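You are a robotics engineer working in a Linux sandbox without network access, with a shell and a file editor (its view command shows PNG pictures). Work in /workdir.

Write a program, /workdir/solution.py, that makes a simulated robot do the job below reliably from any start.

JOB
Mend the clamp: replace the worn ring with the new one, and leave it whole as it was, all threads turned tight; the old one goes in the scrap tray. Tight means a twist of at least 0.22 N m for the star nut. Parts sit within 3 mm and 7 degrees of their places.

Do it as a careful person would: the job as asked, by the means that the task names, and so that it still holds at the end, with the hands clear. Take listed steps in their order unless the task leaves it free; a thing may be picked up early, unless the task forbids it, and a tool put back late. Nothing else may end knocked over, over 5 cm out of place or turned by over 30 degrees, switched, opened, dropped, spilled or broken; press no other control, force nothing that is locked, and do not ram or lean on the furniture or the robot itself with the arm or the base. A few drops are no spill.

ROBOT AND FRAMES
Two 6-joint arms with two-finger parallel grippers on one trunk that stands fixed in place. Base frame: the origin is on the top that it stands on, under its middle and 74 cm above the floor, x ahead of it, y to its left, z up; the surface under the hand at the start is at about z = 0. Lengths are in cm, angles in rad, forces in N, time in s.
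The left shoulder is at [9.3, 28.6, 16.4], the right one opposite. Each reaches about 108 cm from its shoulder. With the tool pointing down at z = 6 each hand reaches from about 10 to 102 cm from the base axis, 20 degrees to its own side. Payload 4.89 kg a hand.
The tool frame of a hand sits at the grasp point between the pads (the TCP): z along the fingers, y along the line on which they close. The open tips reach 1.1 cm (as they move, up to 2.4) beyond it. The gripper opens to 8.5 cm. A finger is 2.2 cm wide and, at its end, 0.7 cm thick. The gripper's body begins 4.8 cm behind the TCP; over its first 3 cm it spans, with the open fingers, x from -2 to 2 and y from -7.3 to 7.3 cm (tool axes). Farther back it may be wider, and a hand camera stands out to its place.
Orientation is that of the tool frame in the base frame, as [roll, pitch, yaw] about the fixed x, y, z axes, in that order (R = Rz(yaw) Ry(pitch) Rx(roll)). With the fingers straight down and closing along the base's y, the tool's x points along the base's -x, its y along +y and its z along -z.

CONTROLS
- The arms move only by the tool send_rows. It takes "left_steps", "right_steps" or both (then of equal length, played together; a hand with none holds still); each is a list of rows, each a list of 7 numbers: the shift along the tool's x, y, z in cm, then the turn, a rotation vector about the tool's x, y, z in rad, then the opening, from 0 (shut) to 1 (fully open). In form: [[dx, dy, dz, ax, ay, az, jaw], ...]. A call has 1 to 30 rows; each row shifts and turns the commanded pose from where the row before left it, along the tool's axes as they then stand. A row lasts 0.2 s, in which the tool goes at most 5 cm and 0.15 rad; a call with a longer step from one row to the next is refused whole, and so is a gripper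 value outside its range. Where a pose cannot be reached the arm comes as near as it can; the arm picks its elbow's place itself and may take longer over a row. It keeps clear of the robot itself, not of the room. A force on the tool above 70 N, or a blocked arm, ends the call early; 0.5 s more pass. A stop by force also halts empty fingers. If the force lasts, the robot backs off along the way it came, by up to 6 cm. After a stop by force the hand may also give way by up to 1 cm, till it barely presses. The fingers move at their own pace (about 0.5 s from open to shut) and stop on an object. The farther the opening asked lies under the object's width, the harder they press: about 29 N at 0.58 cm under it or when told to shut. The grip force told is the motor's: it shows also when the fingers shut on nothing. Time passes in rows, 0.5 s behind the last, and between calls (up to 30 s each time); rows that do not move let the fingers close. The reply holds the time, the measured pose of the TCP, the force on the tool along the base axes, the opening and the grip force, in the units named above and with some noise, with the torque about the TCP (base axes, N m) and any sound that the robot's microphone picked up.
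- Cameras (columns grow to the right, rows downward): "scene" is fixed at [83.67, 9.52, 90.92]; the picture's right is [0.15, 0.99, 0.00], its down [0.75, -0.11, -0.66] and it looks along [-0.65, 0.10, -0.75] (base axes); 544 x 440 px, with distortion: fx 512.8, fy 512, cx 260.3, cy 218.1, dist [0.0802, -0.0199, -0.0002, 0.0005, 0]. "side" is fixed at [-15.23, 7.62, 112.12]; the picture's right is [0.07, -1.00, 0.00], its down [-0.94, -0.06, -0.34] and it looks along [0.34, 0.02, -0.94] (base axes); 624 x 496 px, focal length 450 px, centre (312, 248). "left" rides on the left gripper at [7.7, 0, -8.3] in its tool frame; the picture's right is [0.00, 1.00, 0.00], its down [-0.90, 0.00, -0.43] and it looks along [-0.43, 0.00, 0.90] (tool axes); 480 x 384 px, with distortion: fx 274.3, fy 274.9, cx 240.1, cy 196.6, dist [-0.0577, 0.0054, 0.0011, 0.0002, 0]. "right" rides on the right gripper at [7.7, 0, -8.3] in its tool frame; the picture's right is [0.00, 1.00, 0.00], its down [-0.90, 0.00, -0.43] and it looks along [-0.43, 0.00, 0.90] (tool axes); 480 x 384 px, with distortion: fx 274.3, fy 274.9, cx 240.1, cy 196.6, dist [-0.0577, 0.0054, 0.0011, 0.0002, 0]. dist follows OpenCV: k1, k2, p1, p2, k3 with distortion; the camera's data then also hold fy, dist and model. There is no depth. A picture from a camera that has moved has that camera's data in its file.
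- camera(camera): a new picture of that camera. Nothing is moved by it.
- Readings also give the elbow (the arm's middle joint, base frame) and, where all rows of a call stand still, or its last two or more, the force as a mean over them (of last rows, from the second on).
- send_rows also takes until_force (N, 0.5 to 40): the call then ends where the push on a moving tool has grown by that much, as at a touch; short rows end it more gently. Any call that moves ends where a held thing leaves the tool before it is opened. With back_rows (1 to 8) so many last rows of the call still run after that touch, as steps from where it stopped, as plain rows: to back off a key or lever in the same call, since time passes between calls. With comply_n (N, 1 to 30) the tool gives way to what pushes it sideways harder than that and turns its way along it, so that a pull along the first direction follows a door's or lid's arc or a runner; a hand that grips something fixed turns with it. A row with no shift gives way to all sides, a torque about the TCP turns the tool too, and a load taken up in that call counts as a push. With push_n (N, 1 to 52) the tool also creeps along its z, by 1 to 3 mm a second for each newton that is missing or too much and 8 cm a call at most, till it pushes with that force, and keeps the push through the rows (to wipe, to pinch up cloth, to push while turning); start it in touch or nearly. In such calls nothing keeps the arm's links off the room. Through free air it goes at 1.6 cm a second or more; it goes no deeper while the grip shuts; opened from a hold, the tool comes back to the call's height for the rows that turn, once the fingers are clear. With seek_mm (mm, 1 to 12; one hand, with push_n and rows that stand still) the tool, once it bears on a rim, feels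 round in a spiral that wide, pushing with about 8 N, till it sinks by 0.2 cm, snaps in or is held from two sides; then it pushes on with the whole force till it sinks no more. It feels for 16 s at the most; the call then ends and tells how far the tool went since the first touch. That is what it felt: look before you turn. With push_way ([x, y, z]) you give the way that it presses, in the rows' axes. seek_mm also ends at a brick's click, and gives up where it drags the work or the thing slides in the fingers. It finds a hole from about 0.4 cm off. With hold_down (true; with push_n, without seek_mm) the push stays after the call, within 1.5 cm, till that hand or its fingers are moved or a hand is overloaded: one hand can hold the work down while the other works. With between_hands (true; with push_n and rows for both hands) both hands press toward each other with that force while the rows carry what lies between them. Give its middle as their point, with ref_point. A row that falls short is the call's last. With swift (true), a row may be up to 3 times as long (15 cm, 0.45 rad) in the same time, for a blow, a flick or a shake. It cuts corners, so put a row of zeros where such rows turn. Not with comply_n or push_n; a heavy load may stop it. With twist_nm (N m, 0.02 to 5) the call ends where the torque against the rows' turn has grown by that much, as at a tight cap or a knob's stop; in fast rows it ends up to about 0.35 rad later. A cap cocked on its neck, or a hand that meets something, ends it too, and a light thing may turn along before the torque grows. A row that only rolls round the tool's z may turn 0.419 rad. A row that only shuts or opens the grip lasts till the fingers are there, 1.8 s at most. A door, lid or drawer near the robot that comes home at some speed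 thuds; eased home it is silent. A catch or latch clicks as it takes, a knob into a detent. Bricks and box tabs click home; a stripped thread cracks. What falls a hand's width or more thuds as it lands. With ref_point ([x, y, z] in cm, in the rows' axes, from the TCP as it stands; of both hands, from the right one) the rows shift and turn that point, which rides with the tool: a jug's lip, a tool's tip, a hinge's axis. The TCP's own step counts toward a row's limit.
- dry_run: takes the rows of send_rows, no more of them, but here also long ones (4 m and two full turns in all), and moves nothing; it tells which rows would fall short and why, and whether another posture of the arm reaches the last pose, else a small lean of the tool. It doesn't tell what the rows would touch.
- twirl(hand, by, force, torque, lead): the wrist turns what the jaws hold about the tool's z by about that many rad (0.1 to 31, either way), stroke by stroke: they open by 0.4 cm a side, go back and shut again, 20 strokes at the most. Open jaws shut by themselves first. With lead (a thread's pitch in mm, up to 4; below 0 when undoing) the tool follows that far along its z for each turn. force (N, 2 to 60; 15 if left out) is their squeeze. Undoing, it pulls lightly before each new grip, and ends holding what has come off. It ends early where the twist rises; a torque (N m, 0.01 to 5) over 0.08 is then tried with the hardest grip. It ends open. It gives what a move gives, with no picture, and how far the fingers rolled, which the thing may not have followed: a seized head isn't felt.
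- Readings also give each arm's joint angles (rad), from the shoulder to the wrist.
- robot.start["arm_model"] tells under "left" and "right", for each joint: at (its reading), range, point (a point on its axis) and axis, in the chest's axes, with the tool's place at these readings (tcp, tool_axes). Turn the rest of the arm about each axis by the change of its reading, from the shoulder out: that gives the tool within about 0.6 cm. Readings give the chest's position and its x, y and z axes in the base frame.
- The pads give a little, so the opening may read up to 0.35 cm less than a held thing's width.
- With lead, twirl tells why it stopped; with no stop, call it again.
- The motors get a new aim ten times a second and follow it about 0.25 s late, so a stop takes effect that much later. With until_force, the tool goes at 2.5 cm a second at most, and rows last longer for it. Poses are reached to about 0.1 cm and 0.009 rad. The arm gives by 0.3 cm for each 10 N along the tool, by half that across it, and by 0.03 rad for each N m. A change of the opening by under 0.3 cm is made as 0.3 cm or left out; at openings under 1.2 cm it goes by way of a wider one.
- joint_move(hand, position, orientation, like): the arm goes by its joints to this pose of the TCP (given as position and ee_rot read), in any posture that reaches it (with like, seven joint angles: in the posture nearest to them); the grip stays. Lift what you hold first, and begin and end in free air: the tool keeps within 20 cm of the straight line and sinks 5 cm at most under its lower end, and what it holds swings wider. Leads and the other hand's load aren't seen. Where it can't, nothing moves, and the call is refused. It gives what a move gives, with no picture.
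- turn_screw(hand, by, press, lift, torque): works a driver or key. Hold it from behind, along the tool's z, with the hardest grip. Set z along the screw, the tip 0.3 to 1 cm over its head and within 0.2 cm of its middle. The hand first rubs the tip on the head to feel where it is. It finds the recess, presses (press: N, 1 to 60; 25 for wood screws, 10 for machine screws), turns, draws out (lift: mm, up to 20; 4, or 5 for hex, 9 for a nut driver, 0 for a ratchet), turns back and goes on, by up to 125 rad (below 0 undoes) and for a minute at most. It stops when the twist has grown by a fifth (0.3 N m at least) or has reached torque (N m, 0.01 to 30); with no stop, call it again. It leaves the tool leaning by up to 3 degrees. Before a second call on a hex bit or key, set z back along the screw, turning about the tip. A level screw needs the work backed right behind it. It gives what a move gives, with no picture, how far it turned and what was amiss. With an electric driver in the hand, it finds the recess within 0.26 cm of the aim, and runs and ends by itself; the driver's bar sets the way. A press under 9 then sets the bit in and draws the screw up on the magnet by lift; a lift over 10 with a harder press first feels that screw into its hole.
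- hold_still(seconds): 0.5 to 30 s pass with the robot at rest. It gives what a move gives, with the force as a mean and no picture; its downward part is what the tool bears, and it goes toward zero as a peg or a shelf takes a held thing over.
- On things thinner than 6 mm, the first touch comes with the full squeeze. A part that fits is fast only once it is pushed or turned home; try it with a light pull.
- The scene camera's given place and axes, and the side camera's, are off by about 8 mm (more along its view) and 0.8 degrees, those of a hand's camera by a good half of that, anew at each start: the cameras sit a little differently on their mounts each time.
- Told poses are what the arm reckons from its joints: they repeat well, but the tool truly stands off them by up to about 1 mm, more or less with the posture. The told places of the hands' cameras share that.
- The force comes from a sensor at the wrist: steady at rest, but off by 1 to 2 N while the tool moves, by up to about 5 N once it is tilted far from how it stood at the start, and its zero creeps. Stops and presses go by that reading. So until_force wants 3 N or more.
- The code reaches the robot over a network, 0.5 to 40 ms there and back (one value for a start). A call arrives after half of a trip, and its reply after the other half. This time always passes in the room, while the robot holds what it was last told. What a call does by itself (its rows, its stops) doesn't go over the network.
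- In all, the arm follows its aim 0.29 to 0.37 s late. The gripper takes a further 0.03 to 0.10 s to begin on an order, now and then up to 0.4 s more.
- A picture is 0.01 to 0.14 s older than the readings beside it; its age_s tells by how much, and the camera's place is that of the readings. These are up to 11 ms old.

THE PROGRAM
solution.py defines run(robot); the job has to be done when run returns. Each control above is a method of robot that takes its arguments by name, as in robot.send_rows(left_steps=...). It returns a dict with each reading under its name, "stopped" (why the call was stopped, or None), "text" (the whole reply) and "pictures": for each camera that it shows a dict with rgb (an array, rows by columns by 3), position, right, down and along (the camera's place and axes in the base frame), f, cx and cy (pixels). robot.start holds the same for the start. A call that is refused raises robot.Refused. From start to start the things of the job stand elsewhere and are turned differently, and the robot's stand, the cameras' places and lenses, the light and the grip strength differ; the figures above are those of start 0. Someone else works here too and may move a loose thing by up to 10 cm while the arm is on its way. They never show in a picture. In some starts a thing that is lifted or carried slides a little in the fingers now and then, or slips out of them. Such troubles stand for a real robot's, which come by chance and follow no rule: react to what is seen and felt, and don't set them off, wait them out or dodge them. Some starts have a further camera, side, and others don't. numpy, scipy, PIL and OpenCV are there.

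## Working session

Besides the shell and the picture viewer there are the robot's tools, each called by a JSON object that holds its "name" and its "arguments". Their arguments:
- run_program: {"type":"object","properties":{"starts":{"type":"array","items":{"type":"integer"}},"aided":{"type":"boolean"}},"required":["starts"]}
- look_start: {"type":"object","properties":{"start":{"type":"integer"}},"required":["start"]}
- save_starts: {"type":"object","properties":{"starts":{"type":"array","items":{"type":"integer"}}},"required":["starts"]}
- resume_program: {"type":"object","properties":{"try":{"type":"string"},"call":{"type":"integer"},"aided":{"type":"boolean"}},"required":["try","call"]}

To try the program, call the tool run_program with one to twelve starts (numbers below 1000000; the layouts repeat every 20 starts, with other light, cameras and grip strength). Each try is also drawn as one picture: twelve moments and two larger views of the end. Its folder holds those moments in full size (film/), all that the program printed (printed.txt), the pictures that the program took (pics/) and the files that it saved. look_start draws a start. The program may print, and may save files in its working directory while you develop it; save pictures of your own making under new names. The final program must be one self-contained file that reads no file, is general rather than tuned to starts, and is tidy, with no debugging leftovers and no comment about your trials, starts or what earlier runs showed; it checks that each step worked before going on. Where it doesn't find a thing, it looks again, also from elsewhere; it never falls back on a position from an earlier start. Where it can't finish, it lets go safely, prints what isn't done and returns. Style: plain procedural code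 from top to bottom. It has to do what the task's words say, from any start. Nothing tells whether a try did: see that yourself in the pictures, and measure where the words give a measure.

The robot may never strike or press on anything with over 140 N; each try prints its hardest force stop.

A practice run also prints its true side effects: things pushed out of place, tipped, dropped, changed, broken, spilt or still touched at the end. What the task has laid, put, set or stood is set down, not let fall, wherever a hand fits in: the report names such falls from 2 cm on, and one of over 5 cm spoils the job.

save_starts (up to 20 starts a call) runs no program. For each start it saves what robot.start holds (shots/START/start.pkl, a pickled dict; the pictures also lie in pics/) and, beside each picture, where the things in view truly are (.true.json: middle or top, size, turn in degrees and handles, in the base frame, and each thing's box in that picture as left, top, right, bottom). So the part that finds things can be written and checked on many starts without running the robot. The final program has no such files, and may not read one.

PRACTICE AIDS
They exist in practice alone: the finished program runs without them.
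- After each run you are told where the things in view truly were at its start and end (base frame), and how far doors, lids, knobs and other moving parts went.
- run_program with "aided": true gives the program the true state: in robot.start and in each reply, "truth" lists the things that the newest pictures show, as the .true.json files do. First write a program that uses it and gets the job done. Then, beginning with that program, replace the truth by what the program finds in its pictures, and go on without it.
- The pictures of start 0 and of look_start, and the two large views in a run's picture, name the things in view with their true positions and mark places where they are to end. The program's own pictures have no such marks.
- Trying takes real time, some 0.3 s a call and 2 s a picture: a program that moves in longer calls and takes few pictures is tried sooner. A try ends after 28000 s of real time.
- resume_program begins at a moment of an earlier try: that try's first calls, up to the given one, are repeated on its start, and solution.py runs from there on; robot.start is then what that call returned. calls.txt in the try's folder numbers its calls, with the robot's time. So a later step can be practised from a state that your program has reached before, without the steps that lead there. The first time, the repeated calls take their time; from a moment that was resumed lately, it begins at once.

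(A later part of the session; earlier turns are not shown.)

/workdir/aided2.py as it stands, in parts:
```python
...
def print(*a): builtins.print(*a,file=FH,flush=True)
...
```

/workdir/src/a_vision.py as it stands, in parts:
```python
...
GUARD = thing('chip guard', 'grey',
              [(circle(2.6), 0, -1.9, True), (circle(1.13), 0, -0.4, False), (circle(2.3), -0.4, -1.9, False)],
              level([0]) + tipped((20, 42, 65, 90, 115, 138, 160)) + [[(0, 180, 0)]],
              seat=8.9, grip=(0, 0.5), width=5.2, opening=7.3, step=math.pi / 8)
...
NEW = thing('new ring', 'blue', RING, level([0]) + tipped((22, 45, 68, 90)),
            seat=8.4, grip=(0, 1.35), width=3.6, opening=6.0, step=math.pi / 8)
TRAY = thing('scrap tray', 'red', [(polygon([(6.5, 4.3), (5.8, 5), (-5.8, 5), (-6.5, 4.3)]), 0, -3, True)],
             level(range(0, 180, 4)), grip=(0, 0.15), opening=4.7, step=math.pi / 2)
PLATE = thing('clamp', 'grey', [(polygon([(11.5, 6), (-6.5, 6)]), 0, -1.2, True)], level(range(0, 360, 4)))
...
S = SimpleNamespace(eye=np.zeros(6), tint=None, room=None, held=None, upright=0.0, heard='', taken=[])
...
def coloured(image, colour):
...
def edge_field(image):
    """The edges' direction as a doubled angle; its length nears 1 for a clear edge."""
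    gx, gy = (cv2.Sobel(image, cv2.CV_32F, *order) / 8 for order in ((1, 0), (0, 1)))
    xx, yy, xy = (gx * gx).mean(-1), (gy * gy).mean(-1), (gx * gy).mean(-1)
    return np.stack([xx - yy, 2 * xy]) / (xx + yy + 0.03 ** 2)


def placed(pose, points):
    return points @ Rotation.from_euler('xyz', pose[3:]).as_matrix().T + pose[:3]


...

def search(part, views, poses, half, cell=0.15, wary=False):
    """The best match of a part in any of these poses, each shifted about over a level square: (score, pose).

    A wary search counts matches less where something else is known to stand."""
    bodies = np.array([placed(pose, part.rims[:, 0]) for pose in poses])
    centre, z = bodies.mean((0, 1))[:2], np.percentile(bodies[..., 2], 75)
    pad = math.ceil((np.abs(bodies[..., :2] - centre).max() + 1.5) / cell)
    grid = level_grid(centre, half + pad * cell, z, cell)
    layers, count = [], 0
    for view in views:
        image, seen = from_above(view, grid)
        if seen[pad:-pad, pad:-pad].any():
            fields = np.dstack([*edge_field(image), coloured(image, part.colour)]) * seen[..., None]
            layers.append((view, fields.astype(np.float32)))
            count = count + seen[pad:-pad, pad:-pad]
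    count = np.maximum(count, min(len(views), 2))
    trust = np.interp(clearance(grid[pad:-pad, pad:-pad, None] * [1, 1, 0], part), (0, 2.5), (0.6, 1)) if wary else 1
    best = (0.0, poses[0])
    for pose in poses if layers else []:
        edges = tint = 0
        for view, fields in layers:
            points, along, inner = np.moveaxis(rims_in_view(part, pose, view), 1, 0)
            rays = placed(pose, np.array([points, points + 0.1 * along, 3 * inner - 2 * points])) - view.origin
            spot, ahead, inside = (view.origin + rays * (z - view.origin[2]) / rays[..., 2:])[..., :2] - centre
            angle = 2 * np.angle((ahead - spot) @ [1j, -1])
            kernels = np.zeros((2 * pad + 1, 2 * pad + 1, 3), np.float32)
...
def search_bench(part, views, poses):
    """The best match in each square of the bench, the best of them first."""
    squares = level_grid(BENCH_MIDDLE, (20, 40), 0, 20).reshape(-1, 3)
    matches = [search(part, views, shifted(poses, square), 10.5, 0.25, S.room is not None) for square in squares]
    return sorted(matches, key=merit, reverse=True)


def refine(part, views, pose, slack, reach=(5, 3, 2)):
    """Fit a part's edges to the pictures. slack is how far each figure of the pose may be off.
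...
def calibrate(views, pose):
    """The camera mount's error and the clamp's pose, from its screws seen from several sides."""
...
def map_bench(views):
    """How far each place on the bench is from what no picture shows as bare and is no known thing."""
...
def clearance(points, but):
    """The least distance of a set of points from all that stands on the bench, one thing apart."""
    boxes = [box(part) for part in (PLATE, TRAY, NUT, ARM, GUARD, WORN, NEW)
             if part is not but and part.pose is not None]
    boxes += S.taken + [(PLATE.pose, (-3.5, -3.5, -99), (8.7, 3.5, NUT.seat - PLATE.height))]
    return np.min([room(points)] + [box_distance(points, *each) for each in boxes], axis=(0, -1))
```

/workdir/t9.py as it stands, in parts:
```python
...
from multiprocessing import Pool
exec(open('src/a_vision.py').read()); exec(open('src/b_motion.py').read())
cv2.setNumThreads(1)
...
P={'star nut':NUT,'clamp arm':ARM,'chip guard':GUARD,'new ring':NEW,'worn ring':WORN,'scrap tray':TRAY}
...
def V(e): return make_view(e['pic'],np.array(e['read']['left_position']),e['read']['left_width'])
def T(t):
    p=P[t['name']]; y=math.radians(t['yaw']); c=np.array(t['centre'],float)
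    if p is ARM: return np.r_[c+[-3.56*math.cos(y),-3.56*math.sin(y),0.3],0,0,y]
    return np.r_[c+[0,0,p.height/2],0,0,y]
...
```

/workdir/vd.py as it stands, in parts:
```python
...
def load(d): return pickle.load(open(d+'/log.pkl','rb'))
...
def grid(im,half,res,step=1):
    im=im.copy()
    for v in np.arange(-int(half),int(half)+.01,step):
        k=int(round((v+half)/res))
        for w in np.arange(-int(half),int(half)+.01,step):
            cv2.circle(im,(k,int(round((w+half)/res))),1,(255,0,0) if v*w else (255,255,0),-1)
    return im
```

```bash
cd /workdir && python3 - <<'E'
p='src/a_vision.py'; s=open(p).read()
s=s.replace("def search(part, views, poses, half, cell=0.15, wary=False):","def search(part, views, poses, half, cell=0.15):")
s=s.replace("A wary search counts matches less where something else is known to stand.","Edges alone tell a grey part, so a wide search for one makes less of those that known things have.")
s=s.replace("    trust = np.interp(clearance(grid[pad:-pad, pad:-pad, None] * [1, 1, 0], part), (0, 2.5), (0.6, 1)) if wary else 1\n","")
s=s.replace(" * trust\n","\n")
s=s.replace("""            fields = np.dstack([*edge_field(image), coloured(image, part.colour)]) * seen[..., None]
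""","""            fields = np.dstack([*edge_field(image), coloured(image, part.colour)]) * seen[..., None]
            if part.colour == 'grey' and half > 5:
                fields[covered(view, grid, part), :2] *= 0.4
""")
s=s.replace("10.5, 0.25, S.room is not None)","10.5, 0.25)")
s+='''

def covered(view, points, but):
    """Which points of a picture show something known to stand on the bench, one thing apart."""
    rays = (view.origin - points)[..., None, :]
    heights = np.array([0, 1, 2, 3, 5, 7, 9, 12, 15, 19, 23])[:, None] - points[..., None, 2:]
    return clearance(points[..., None, :] + rays * np.minimum(heights / rays[..., 2:], 0.7), but) < 0.6
'''
open(p,'w').write(s)
E
cat > t18.py <<'E'
from t9 import *
def setup(d):
    L=pickle.load(open(d+'/log.pkl','rb')); S.tint=None; S.eye=np.zeros(6); S.room=None
    for p in P.values(): p.pose=None
    vs=[V(e) for e in L[:9]]; tr={t['name']:t for e in L[:9] for t in e['truth']}; c=tr['star nut']['centre']
    S.eye,PLATE.pose=calibrate(vs[3:],np.r_[c[:2],1.2,0,0,-math.pi/2])
    TRAY.pose=T(tr['scrap tray']); NEW.pose=T(tr['new ring']); S.room=map_bench(vs)
    return L
def known(L,i,but):
    tr={t['name']:t for e in L[:i+1] for t in e['truth']}
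    for k,p in P.items():
        if k in tr: p.pose=T(tr[k])
    return tr[but]
if __name__=='__main__':
    L=setup('runs/027_start104'); known(L,80,'chip guard'); v=V(L[80]); x=np.array([40.69,-9.19,2.62,1.55,0.16,3.14])
    for half in (2.5,12):
        t0=time.time(); s,y=search(GUARD,[v],[x],half); print(s,y,refine(GUARD,[v],y,[.5,.5,0,0,0,.1]),time.time()-t0)
    for d,k in (('runs/027_start107','clamp arm'),('runs/026_start64','clamp arm'),('runs/027_start107','chip guard'),('runs/027_start104','chip guard')):
        L=setup(d); ii=[i for i,e in enumerate(L) if 'hunt_look_round' in e['name'] and ('take_off' in e['name'])==(k=='clamp arm' and '107' in d)]
        i=ii[0] if k=='clamp arm' else ii[-3]; t=known(L,i+2,k); t0=time.time()
        r=search_bench(P[k],[V(e) for e in L[i:i+3]],np.vstack([poses[::2] for poses in P[k].rests]))
        print(d,k,t['centre'],t['tilt'],'%.0f s'%(time.time()-t0),[(round(s,2),placed(x,P[k].middle)[:2].round().tolist()) for s,x in r[:4]])
E
python3 t18.py
```

```text
0.36556684970855713 [40.69 -9.19  2.62  1.55  0.16  3.14] (np.float64(0.676923076923077), array([40.68, -9.15,  2.62,  1.55,  0.16,  3.13])) 0.07031798362731934
0.36556684970855713 [40.69 -9.19  2.62  1.55  0.16  3.14] (np.float64(0.676923076923077), array([40.68, -9.15,  2.62,  1.55,  0.16,  3.13])) 0.7568984031677246
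runs/027_start107 clamp arm [38.3, -1.5, 1.3] 90 63 s [(0.44, [40.0, -2.0]), (0.39, [19.0, -24.0]), (0.35, [31.0, -28.0]), (0.34, [44.0, -11.0])]
runs/026_start64 clamp arm [14.2, -8.6, 1.5] 0 58 s [(0.6, [14.0, -8.0]), (0.59, [14.0, -9.0]), (0.43, [49.0, -16.0]), (0.29, [20.0, -30.0])]
runs/027_start107 chip guard [6.5, -11.6, 1.0] 180 21 s [(0.57, [6.0, -12.0]), (0.32, [20.0, -22.0]), (0.3, [7.0, 1.0]), (0.27, [37.0, 0.0])]
runs/027_start104 chip guard [9.4, -3.2, 1.0] 180 22 s [(0.67, [9.0, -3.0]), (0.36, [11.0, -3.0]), (0.33, [21.0, -20.0]), (0.33, [29.0, 22.0])]
```

```bash
cd /workdir && wc -l src/*.py && cat build.sh && cat src/a_vision.py
```

```text
  441 src/a_vision.py
  674 src/b_motion.py
   20 src/x_drop.py
   59 src/z_debug.py
 1194 total
#!/bin/sh
cd /workdir
if [ "$1" = final ]; then cat src/a_vision.py src/b_motion.py > solution.py; else cat src/a_vision.py src/b_motion.py src/z_debug.py > solution.py; fi
python3 -m py_compile solution.py && wc -l solution.py
import math
from operator import itemgetter
from types import SimpleNamespace

import cv2
import numpy as np
from scipy.optimize import least_squares
from scipy.spatial.transform import Rotation


# ---------------------------------------------------------------- the things (cm)
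# A thing's frame lies in its top face, on the axis of its hole, with z up. A pose is the frame's
# [x, y, z, roll, pitch, yaw]. A shape is a list of prisms: (outline, top, bottom, solid or cut out).

def circle(radius, lobes=0.0):
    angle = np.linspace(0, 2 * math.pi, round(32 * radius), endpoint=False)
    return (radius + lobes * np.cos(6 * angle))[:, None] * np.c_[np.cos(angle), np.sin(angle)]


def polygon(half):
    """Close-set points round an outline, given by its corners on the side of +y."""
    corners = np.array(half + [(x, -y) for x, y in reversed(half)], float)
    points = []
    for a, b in zip(corners, np.roll(corners, -1, 0)):
        count = max(2, round(np.linalg.norm(b - a) / 0.2))
        points += [a + (b - a) * (i + 0.5) / count for i in range(count)]
    return np.array(points)


def within(shape, points):
    """Which points lie in a shape's material."""
    solid = np.zeros(points.shape[:-1], bool)
    for outline, top, bottom, filled in shape:
        rim, spot = ((each[..., :2] - outline.mean(0)) @ [1, 1j] for each in (outline, points))
        inside = np.abs(spot) < np.interp(np.angle(spot), np.angle(rim), np.abs(rim), period=2 * math.pi)
        solid[inside & (points[..., 2] < top) & (points[..., 2] > bottom)] = filled
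    return solid


def rims(shape):
    """Points on a shape's outer edges: for each its place, the edge's way and a place just in the material."""
    found = []
    for outline, top, bottom, _ in shape:
        along = np.c_[np.roll(outline, -1, 0) - np.roll(outline, 1, 0), np.zeros(len(outline))]
        along /= np.linalg.norm(along, axis=1)[:, None]
        for z in (top, bottom):
            points = np.c_[outline, np.full(len(outline), z)]
            near = np.array([points + i * np.cross(along, [0, 0, 1]) + [0, 0, j] for i in (-0.08, 0.08) for j in (-0.08, 0.08)])
            solid = within(shape, near)
            found.append(np.stack([points, along, (near * solid[..., None]).sum(0)], 1)[solid.sum(0) == 1])
    return np.concatenate(found)


def thing(name, colour, shape, lies, **more):
    """lies: the ways it may lie on the bench, upright first, each as a list of turns about z, x and z in degrees."""
    edges = rims(shape)
    middle = (edges[:, 0].min(0) + edges[:, 0].max(0)) / 2
    rests = []
    for turns in lies:
        turned = Rotation.from_euler('zxz', turns, degrees=True)
        lowest = (turned.as_matrix() @ edges[:, 0].T)[:, 2].min(1)
        rests.append(np.c_[-turned.apply(middle)[:, :2], -lowest, turned.as_euler('xyz')])
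    return SimpleNamespace(name=name, colour=colour, shape=shape, rims=edges, middle=middle, rests=rests,
                           outline=shape[0][0], height=rests[0][0, 2], pose=None, **more)


def level(yaws):
    return [[(0, 0, yaw) for yaw in yaws]]


def tipped(leans, spins=(0,), step=15):
    return [[(spin, lean, yaw) for spin in spins for yaw in range(0, 360, step)] for lean in leans]


# seat: the height of its top on the clamp. grip: where the TCP holds it, ahead of and over its frame.
# width, opening: of the jaws on it and round it. step: the turn between two like grips.
RING = [(circle(1.79), -0.05, -1.35, True), (circle(1.05), -0.05, -1.35, False)]
NUT = thing('star nut', 'green',
            [(circle(1.765, 0.185), 0, -1.4, True), (circle(0.9), -1.4, -2.4, True), (circle(0.4), -1.4, -2.4, False)],
            level(range(0, 60, 6)) + tipped((20, 46, 68, 90, 135, 158), (-20, 0, 20)) + [[(0, 180, yaw) for yaw in range(0, 60, 6)]],
            seat=14.6, grip=(0, 0.5), width=3.7, opening=5.8, step=math.pi / 3)
ARM = thing('clamp arm', 'grey',
            [(polygon([(8.65, 0.91), (3.2, 1.31), (-0.95, 1.31), (-1.5, 0.76)]), 0, -1.8, True),
             (polygon([(0.72, 0.72), (-0.72, 0.72)]), 0, -1.8, False),
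             (circle(0.5) + [7.7, 0], 0.5, 0, True), (circle(0.28) + [7.7, 0], 1.2, 0.5, True)],
            level(range(0, 360, 4)) + tipped((-12, 12), (90,), 4) + tipped((-90, 90), step=4),
            seat=12.2, grip=(2.5, 0.75), width=2.6, opening=5.0, step=2 * math.pi)
GUARD = thing('chip guard', 'grey',
              [(circle(2.6), 0, -1.9, True), (circle(1.13), 0, -0.4, False), (circle(2.3), -0.4, -1.9, False)],
              level([0]) + tipped((20, 42, 65, 90, 115, 138, 160)) + [[(0, 180, 0)]],
              seat=8.9, grip=(0, 0.5), width=5.2, opening=7.3, step=math.pi / 8)
WORN = thing('worn ring', 'brown', RING, level([0]) + tipped((22, 45, 68, 90)),
             seat=8.4, grip=(0, 1.35), width=3.6, opening=6.0, step=math.pi / 8)
NEW = thing('new ring', 'blue', RING, level([0]) + tipped((22, 45, 68, 90)),
            seat=8.4, grip=(0, 1.35), width=3.6, opening=6.0, step=math.pi / 8)
TRAY = thing('scrap tray', 'red', [(polygon([(6.5, 4.3), (5.8, 5), (-5.8, 5), (-6.5, 4.3)]), 0, -3, True)],
             level(range(0, 180, 4)), grip=(0, 0.15), opening=4.7, step=math.pi / 2)
PLATE = thing('clamp', 'grey', [(polygon([(11.5, 6), (-6.5, 6)]), 0, -1.2, True)], level(range(0, 360, 4)))
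SCREWS = np.array([(x, y, 1.48) for x in (-5.32, 10.3) for y in (-4.8, 4.8)]
                  + [(x, y, 3.37) for x in (-2.83, 2.83) for y in (-2.42, 2.42)])

STUD_TOP, LEAFLET_TOP = 13.0, 27.0
WALL = 63.0                             # how far to the left of the clamp the arm may come
TRUNK = 5.0                             # the radius of the robot's own foot
UPPER_ARM, FOREARM, WRIST, HAND, JOINT = 42.5, 39.2, 10.0, 24.2, 6.0    # lengths, and a joint's radius
PAD = 1.7                               # how far beyond the TCP the shut fingers hold a part
LEANS = (-0.5, 1.1)                     # how far the hand can lean on the bench, camera down and up

BENCH_MIDDLE, BENCH_HALF, MAP_CELL = (22, 2), (30, 44), 0.25
TRAVEL, OVERVIEW = 18.0, 36.0           # heights of the TCP: over the clamp, over everything

S = SimpleNamespace(eye=np.zeros(6), tint=None, room=None, held=None, upright=0.0, heard='', taken=[])
merit = itemgetter(0)                   # what matches and options are ranked by


# ---------------------------------------------------------------- seeing

def turn(yaw):
    return Rotation.from_euler('z', yaw).as_matrix()


def camera_pose(picture):
    axes = np.array([picture['right'], picture['down'], picture['along']], float).T
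    return np.array(picture['position'], float), Rotation.from_matrix(axes).as_matrix()


def make_view(picture, tcp, width):
    """A picture with its place; its colours are logarithms, balanced so that the bench is grey."""
    axes = camera_pose(picture)[1]
    tool = axes @ S.mount_axes.T
    image = np.log(cv2.GaussianBlur(picture['rgb'].astype(np.float32), (0, 0), 0.7) + 12)
    view = SimpleNamespace(picture=picture, image=image, origin=tcp + tool @ S.mount_place,
                           axes=axes, tool=tool, tcp=tcp, width=width)
    if S.tint is None:
        bench, seen = from_above(view, level_grid(BENCH_MIDDLE, (16, 36), 0, 0.5))
        S.tint = np.median(bench[seen] - bench[seen].mean(-1, keepdims=True), axis=0)
    view.image = image - S.tint
    return view


def project(view, points, eye=None):
    """Pixels of points of the base frame; eye is the error of the camera's mount."""
    eye = S.eye if eye is None else eye
    local = ((points - view.origin) @ view.axes - eye[:3]) @ Rotation.from_rotvec(eye[3:]).as_matrix()
    depth = np.maximum(local[..., 2], 0.1)
    x, y = np.clip(local[..., 0] / depth, -2, 2), np.clip(local[..., 1] / depth, -2, 2)
    lens = view.picture
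    k1, k2, p1, p2, k3 = lens.get('dist', np.zeros(5))
    r = x * x + y * y
    gain = 1 + r * (k1 + r * (k2 + r * k3))
    return np.stack([lens['cx'] + lens['f'] * (x * gain + 2 * p1 * x * y + p2 * (r + 2 * x * x)),
                     lens['cy'] + lens.get('fy', lens['f']) * (y * gain + p1 * (r + 2 * y * y) + 2 * p2 * x * y)], -1)


def in_sight(view, points, pixels):
    """Which points lie in the picture and not behind the fingers."""
    rows, columns = view.image.shape[:2]
    seen = ((pixels > 3) & (pixels < [columns - 4, rows - 4])).all(-1)
    lens = S.mount_place + S.mount_axes @ S.eye[:3]
    ray = (points - view.tcp) @ view.tool - lens
    for side in (-1.2, 0, 1.2):
        share = (side - lens[0]) / np.minimum(ray[..., 0], -1e-3)
        seen &= ~((share < 1) & (lens[2] + share * ray[..., 2] < 2.5)
                  & (np.abs(lens[1] + share * ray[..., 1]) > view.width / 2 - 0.1))
    return seen


def sample(view, pixels):
    pixels = pixels.astype(np.float32)
    return cv2.remap(view.image, pixels[..., 0], pixels[..., 1], cv2.INTER_LINEAR, borderMode=cv2.BORDER_REPLICATE)


def level_grid(centre, half, z, cell):
    x, y = (c + np.arange(-round(h / cell), round(h / cell) + 1) * cell for c, h in zip(centre, np.broadcast_to(half, 2)))
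    return np.stack([*np.meshgrid(x, y), np.full((len(y), len(x)), float(z))], -1)


def from_above(view, grid):
    pixels = project(view, grid)
    return sample(view, pixels), in_sight(view, grid, pixels)


def coloured(image, colour):
    r, g, b = np.moveaxis(image, -1, 0)
    masks = {'green': (g - r > 0.15) & (g - b > -0.05),
             'blue': (b - r > 0.4) & (b - g > 0.2),
             'red': (r - g > 0.42) & (g - b < 0.15),
             'brown': (r - g > 0.06) & (r - g < 0.42) & (r - b > 0.07) & (g - b < 0.3)}
    return masks[colour] if colour in masks else ~np.any(list(masks.values()), 0)


def edge_field(image):
    """The edges' direction as a doubled angle; its length nears 1 for a clear edge."""
    gx, gy = (cv2.Sobel(image, cv2.CV_32F, *order) / 8 for order in ((1, 0), (0, 1)))
    xx, yy, xy = (gx * gx).mean(-1), (gy * gy).mean(-1), (gx * gy).mean(-1)
    return np.stack([xx - yy, 2 * xy]) / (xx + yy + 0.03 ** 2)


def placed(pose, points):
    return points @ Rotation.from_euler('xyz', pose[3:]).as_matrix().T + pose[:3]


def shifted(poses, place):
    return poses + np.r_[place[:2], 0, 0, 0, 0]


def turned(pose, yaws):
    return pose + np.outer(yaws, [0, 0, 0, 0, 0, 1])


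def axis(pose):
    return Rotation.from_euler('xyz', pose[3:]).as_matrix()[:, 2]


def lean(pose):
    return math.acos(np.clip(axis(pose)[2], -1, 1))


def rims_in_view(part, pose, view):
    """The points of a part's edges that its own body does not hide."""
    points, _, inner = np.moveaxis(part.rims, 1, 0)
    rays = (view.origin - pose[:3]) @ Rotation.from_euler('xyz', pose[3:]).as_matrix() - points
    rays /= np.linalg.norm(rays, axis=1)[:, None]
    steps = np.array([0.15, 0.3, 0.6, 1, 1.5, 2.2, 3, 4])[:, None, None]
    return part.rims[~within(part.shape, 1.1 * points - 0.1 * inner + steps * rays).any(0)]


def search(part, views, poses, half, cell=0.15):
    """The best match of a part in any of these poses, each shifted about over a level square: (score, pose).

    Edges alone tell a grey part, so a wide search for one makes less of those that known things have."""
    bodies = np.array([placed(pose, part.rims[:, 0]) for pose in poses])
    centre, z = bodies.mean((0, 1))[:2], np.percentile(bodies[..., 2], 75)
    pad = math.ceil((np.abs(bodies[..., :2] - centre).max() + 1.5) / cell)
    grid = level_grid(centre, half + pad * cell, z, cell)
    layers, count = [], 0
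    for view in views:
        image, seen = from_above(view, grid)
        if seen[pad:-pad, pad:-pad].any():
            fields = np.dstack([*edge_field(image), coloured(image, part.colour)]) * seen[..., None]
            if part.colour == 'grey' and half > 5:
                fields[covered(view, grid, part), :2] *= 0.4
            layers.append((view, fields.astype(np.float32)))
            count = count + seen[pad:-pad, pad:-pad]
    count = np.maximum(count, min(len(views), 2))
    best = (0.0, poses[0])
    for pose in poses if layers else []:
        edges = tint = 0
        for view, fields in layers:
            points, along, inner = np.moveaxis(rims_in_view(part, pose, view), 1, 0)
            rays = placed(pose, np.array([points, points + 0.1 * along, 3 * inner - 2 * points])) - view.origin
            spot, ahead, inside = (view.origin + rays * (z - view.origin[2]) / rays[..., 2:])[..., :2] - centre
            angle = 2 * np.angle((ahead - spot) @ [1j, -1])
            kernels = np.zeros((2 * pad + 1, 2 * pad + 1, 3), np.float32)
            for layer, (at, value) in enumerate(((spot, np.cos(angle)), (spot, np.sin(angle)), (inside, 1))):
                column, row = np.clip(np.rint(at / cell).astype(int) + pad, 0, 2 * pad).T
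                np.add.at(kernels[..., layer], (row, column), value / len(at))
            edges = edges + cv2.matchTemplate(fields[..., :2], kernels[..., :2], cv2.TM_CCORR) / count
            tint = tint + cv2.matchTemplate(fields[..., 2], kernels[..., 2], cv2.TM_CCORR) / count
        score = edges * np.minimum(tint / 0.6, 1)
        row, column = np.unravel_index(score.argmax(), score.shape)
        if score[row, column] > best[0]:
            best = (float(score[row, column]), pose + np.r_[grid[row + pad, column + pad, :2] - centre, 0, 0, 0, 0])
    return best


def search_bench(part, views, poses):
    """The best match in each square of the bench, the best of them first."""
    squares = level_grid(BENCH_MIDDLE, (20, 40), 0, 20).reshape(-1, 3)
    matches = [search(part, views, shifted(poses, square), 10.5, 0.25) for square in squares]
    return sorted(matches, key=merit, reverse=True)


def refine(part, views, pose, slack, reach=(5, 3, 2)):
    """Fit a part's edges to the pictures. slack is how far each figure of the pose may be off.

    Gives the share of the edges that were found and the pose."""
    first, slack = pose, np.maximum(slack, 1e-4)
    for far in reach:
        matches, total = [], 0
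        offsets = np.arange(-far - 0.5, far + 0.6, 0.5)
        for view in views:
            points, along, _ = np.moveaxis(rims_in_view(part, pose, view), 1, 0)
            pixels = project(view, placed(pose, points))
            way = project(view, placed(pose, points + 0.05 * along)) - pixels
            way = way[:, ::-1] * [1, -1] / (np.linalg.norm(way, axis=1)[:, None] + 1e-9)
            profile = np.exp(sample(view, pixels[:, None] + offsets[:, None] * way[:, None]))
            slope = np.linalg.norm(profile[:, 2:] - profile[:, :-2], axis=-1) / profile.mean((1, 2))[:, None]
            peak = (np.sqrt(slope) * np.exp(-0.5 * (offsets[1:-1] / far / 1.5) ** 2))[:, 1:-1].argmax(1) + 1
            before, at, after = (slope[np.arange(len(peak)), peak + i] for i in (-1, 0, 1))
            shift = offsets[peak + 1] + np.clip(0.25 * (after - before) / np.maximum(2 * at - before - after, 1e-6), -0.5, 0.5)
            seen = in_sight(view, placed(pose, points), pixels)
            good = seen & (at > 0.035) & (at >= 0.98 * np.maximum(before, after))
            matches.append((view, points[good], (pixels + shift[:, None] * way)[good], way[good]))
            total += max(seen.sum(), 0.6 * len(seen))

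        def misses(guess):
            return np.concatenate([((project(view, placed(guess, points)) - pixels) * way).sum(1)
                                   for view, points, pixels, way in matches])

        def cost(change):
            miss = misses(first + change * slack)
            return np.r_[np.sign(miss) * np.sqrt(np.log1p((2 * miss / far ** 0.5) ** 2)), 2 * change]

        pose = first + least_squares(cost, (pose - first) / slack, diff_step=1e-3, xtol=1e-3, max_nfev=15).x * slack
    return (np.abs(misses(pose)) < 1).sum() / total, pose


def how_it_lies(part, views, place):
    """The pose near a place, upright or not, that explains the most edges in the pictures; None if none does."""
    best = (0, None)
    for poses in part.rests:
        score, pose = search(part, views, shifted(poses, place), 2.5)
        if score > 0.35:
            share, pose = refine(part, views, pose, [0.5, 0.5, 0.3, 0.15, 0.15, 0.15])
            evidence = (share - 0.35) * sum(len(rims_in_view(part, pose, view)) for view in views)
            if share > 0.56 and evidence > best[0]:
                best = (evidence, pose * [1, 1, 1, 0, 0, 1] if lean(pose) < 0.13 else pose)
    return best[1]


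def find_screws(view, points, eye, reach):
    """The dark sockets of the screws near where they are expected: (index, pixel) of each."""
    cell, pad = 0.04, 16
    radius = np.linalg.norm(level_grid((0, 0), pad * cell, 0, cell), axis=-1)
    head = (np.exp(-((radius - 0.42) / 0.13) ** 2) - 0.7 * np.exp(-(radius / 0.2) ** 2)).astype(np.float32)
    found = []
    for index, point in enumerate(points):
        pixels = project(view, level_grid(point[:2], reach + pad * cell, point[2], cell), eye)
        score = cv2.matchTemplate(np.exp(sample(view, pixels)).mean(-1), head, cv2.TM_CCOEFF_NORMED)
        row, column = np.unravel_index(score.argmax(), score.shape)
        if score[row, column] > 0.55:
            found.append((index, pixels[row + pad, column + pad]))
    return found


def calibrate(views, pose):
    """The camera mount's error and the clamp's pose, from its screws seen from several sides."""
    def screws(x):
        return placed(np.r_[x[6:8], 0, 0, 0, x[8]], SCREWS)

    def misses(x):
        return np.array([project(view, screws(x)[index], x[:6]) - pixel for view, index, pixel in sightings])

    guesses = []
    for eye in S.eye + np.outer((-1.5, 0, 1.5), [0, 0, 1, 0, 0, 0]):
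        S.eye = eye
        matches = [search(PLATE, [view], turned(pose, np.radians(range(-8, 9, 2))), 3.5, 0.2) for view in views]
        guesses.append((sum(map(merit, matches)), eye, matches))
    _, S.eye, matches = max(guesses, key=merit)
    x = np.r_[S.eye, pose[:2], pose[5]]
    sightings = []
    for view, (score, seen) in zip(views, matches):
        if score > 0.35:
            pixels = project(view, placed(seen * [1, 1, 0, 1, 1, 1], SCREWS[:4]))
            sightings += [(view, index, pixel) for index, pixel in enumerate(pixels)]
    for reach, scale in ((0.7, 3.0), (0.4, 1.0), (0, 0.5)):
        if len(sightings) < 10:
            return None
        x = least_squares(lambda x: np.r_[misses(x).ravel(), x[:3] / 1.5, x[3:6] / 0.02], x,
                          loss='cauchy', f_scale=scale).x
        if reach:
            sightings = [(view, *found) for view in views for found in find_screws(view, screws(x), x[:6], reach)]
    if (np.linalg.norm(misses(x), axis=1) < 1).sum() < 12:
        return None
    return x[:6], np.r_[x[6:8], PLATE.height, 0, 0, x[8]]


def find_clamp(views):
    """The clamp's plate, searched under each green patch at the height of the star nut. Two pictures have to show it."""
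    grid = level_grid(BENCH_MIDDLE, BENCH_HALF, NUT.seat, 0.3)
    green, count = 0, 0
    for view in views:
        image, seen = from_above(view, grid)
        green, count = green + (coloured(image, 'green') & seen), count + seen
    green = cv2.blur((green / np.maximum(count, 1.5)).astype(np.float32), (11, 11))
    for _ in range(4):
        row, column = np.unravel_index(green.argmax(), green.shape)
        poses = turned(np.r_[grid[row, column, :2], PLATE.height, 0, 0, 0], PLATE.rests[0][:, 5])
        *_, second, first = sorted((search(PLATE, [view], poses, 1.8, 0.4) for view in views), key=merit)
        if green[row, column] > 0.25 and first[0] + second[0] > 1.1:
            return first[1]
        cv2.circle(green, (int(column), int(row)), 10, 0, -1)
    return None


def map_bench(views):
    """How far each place on the bench is from what no picture shows as bare and is no known thing."""
    grid = level_grid(BENCH_MIDDLE, BENCH_HALF, 0, MAP_CELL)
    free = np.zeros(grid.shape[:2], bool)
    for view in views:
        image, seen = from_above(view, grid)
        light = image.mean(-1)
        plain = seen & (cv2.morphologyEx(light, cv2.MORPH_GRADIENT, np.ones((3, 3))) < 0.13)
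        plain &= (np.ptp(image, axis=-1) < 0.075) | ((image + S.tint).max(-1) > math.log(262))
        plain &= light > np.median(light[seen]) - 0.6
        count, patch, sizes, _ = cv2.connectedComponentsWithStats(
            cv2.morphologyEx(plain.astype(np.uint8), cv2.MORPH_OPEN, np.ones((9, 9))))
        free |= (patch > 0) & (sizes[patch, cv2.CC_STAT_AREA] * MAP_CELL ** 2 > 150)
    for known in (PLATE, TRAY, NEW):
        free |= box_distance(grid, *box(known)) < 2
    free &= np.linalg.norm(grid, axis=-1) > TRUNK
    blocked = cv2.morphologyEx((~free).astype(np.uint8), cv2.MORPH_OPEN, np.ones((7, 7)))
    return cv2.distanceTransform(1 - blocked, cv2.DIST_L2, 5) * MAP_CELL


def room(points):
    """How far points are from the tall things. The leaflet, which faces the robot, leans back."""
    gaps = [points[..., 2] - LEAFLET_TOP]
    for slope in (0, 0.4):
        places = points[..., :2] - points[..., 2:] * [slope, 0]
        cells = np.rint((places - BENCH_MIDDLE + BENCH_HALF) / MAP_CELL).astype(int)
        cells = np.clip(cells, 0, np.array(S.room.shape[::-1]) - 1)
        gaps.append(S.room[cells[..., 1], cells[..., 0]])
    return np.max(gaps, axis=0)


def box(part):
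    """An upright box round a thing: its pose and its lowest and highest corner."""
    body = placed(part.pose * [0, 0, 0, 1, 1, 0], part.rims[:, 0])
    return part.pose, np.r_[body.min(0)[:2], -99], body.max(0)


def box_distance(points, pose, low, high):
    local = (points - pose[:3]) @ turn(pose[5])
    return np.linalg.norm(np.maximum(np.maximum(low - local, local - high), 0), axis=-1)


def clearance(points, but):
    """The least distance of a set of points from all that stands on the bench, one thing apart."""
    boxes = [box(part) for part in (PLATE, TRAY, NUT, ARM, GUARD, WORN, NEW)
             if part is not but and part.pose is not None]
    boxes += S.taken + [(PLATE.pose, (-3.5, -3.5, -99), (8.7, 3.5, NUT.seat - PLATE.height))]
    return np.min([room(points)] + [box_distance(points, *each) for each in boxes], axis=(0, -1))


def covered(view, points, but):
    """Which points of a picture show something known to stand on the bench, one thing apart."""
    rays = (view.origin - points)[..., None, :]
    heights = np.array([0, 1, 2, 3, 5, 7, 9, 12, 15, 19, 23])[:, None] - points[..., None, 2:]
    return clearance(points[..., None, :] + rays * np.minimum(heights / rays[..., 2:], 0.7), but) < 0.6
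```

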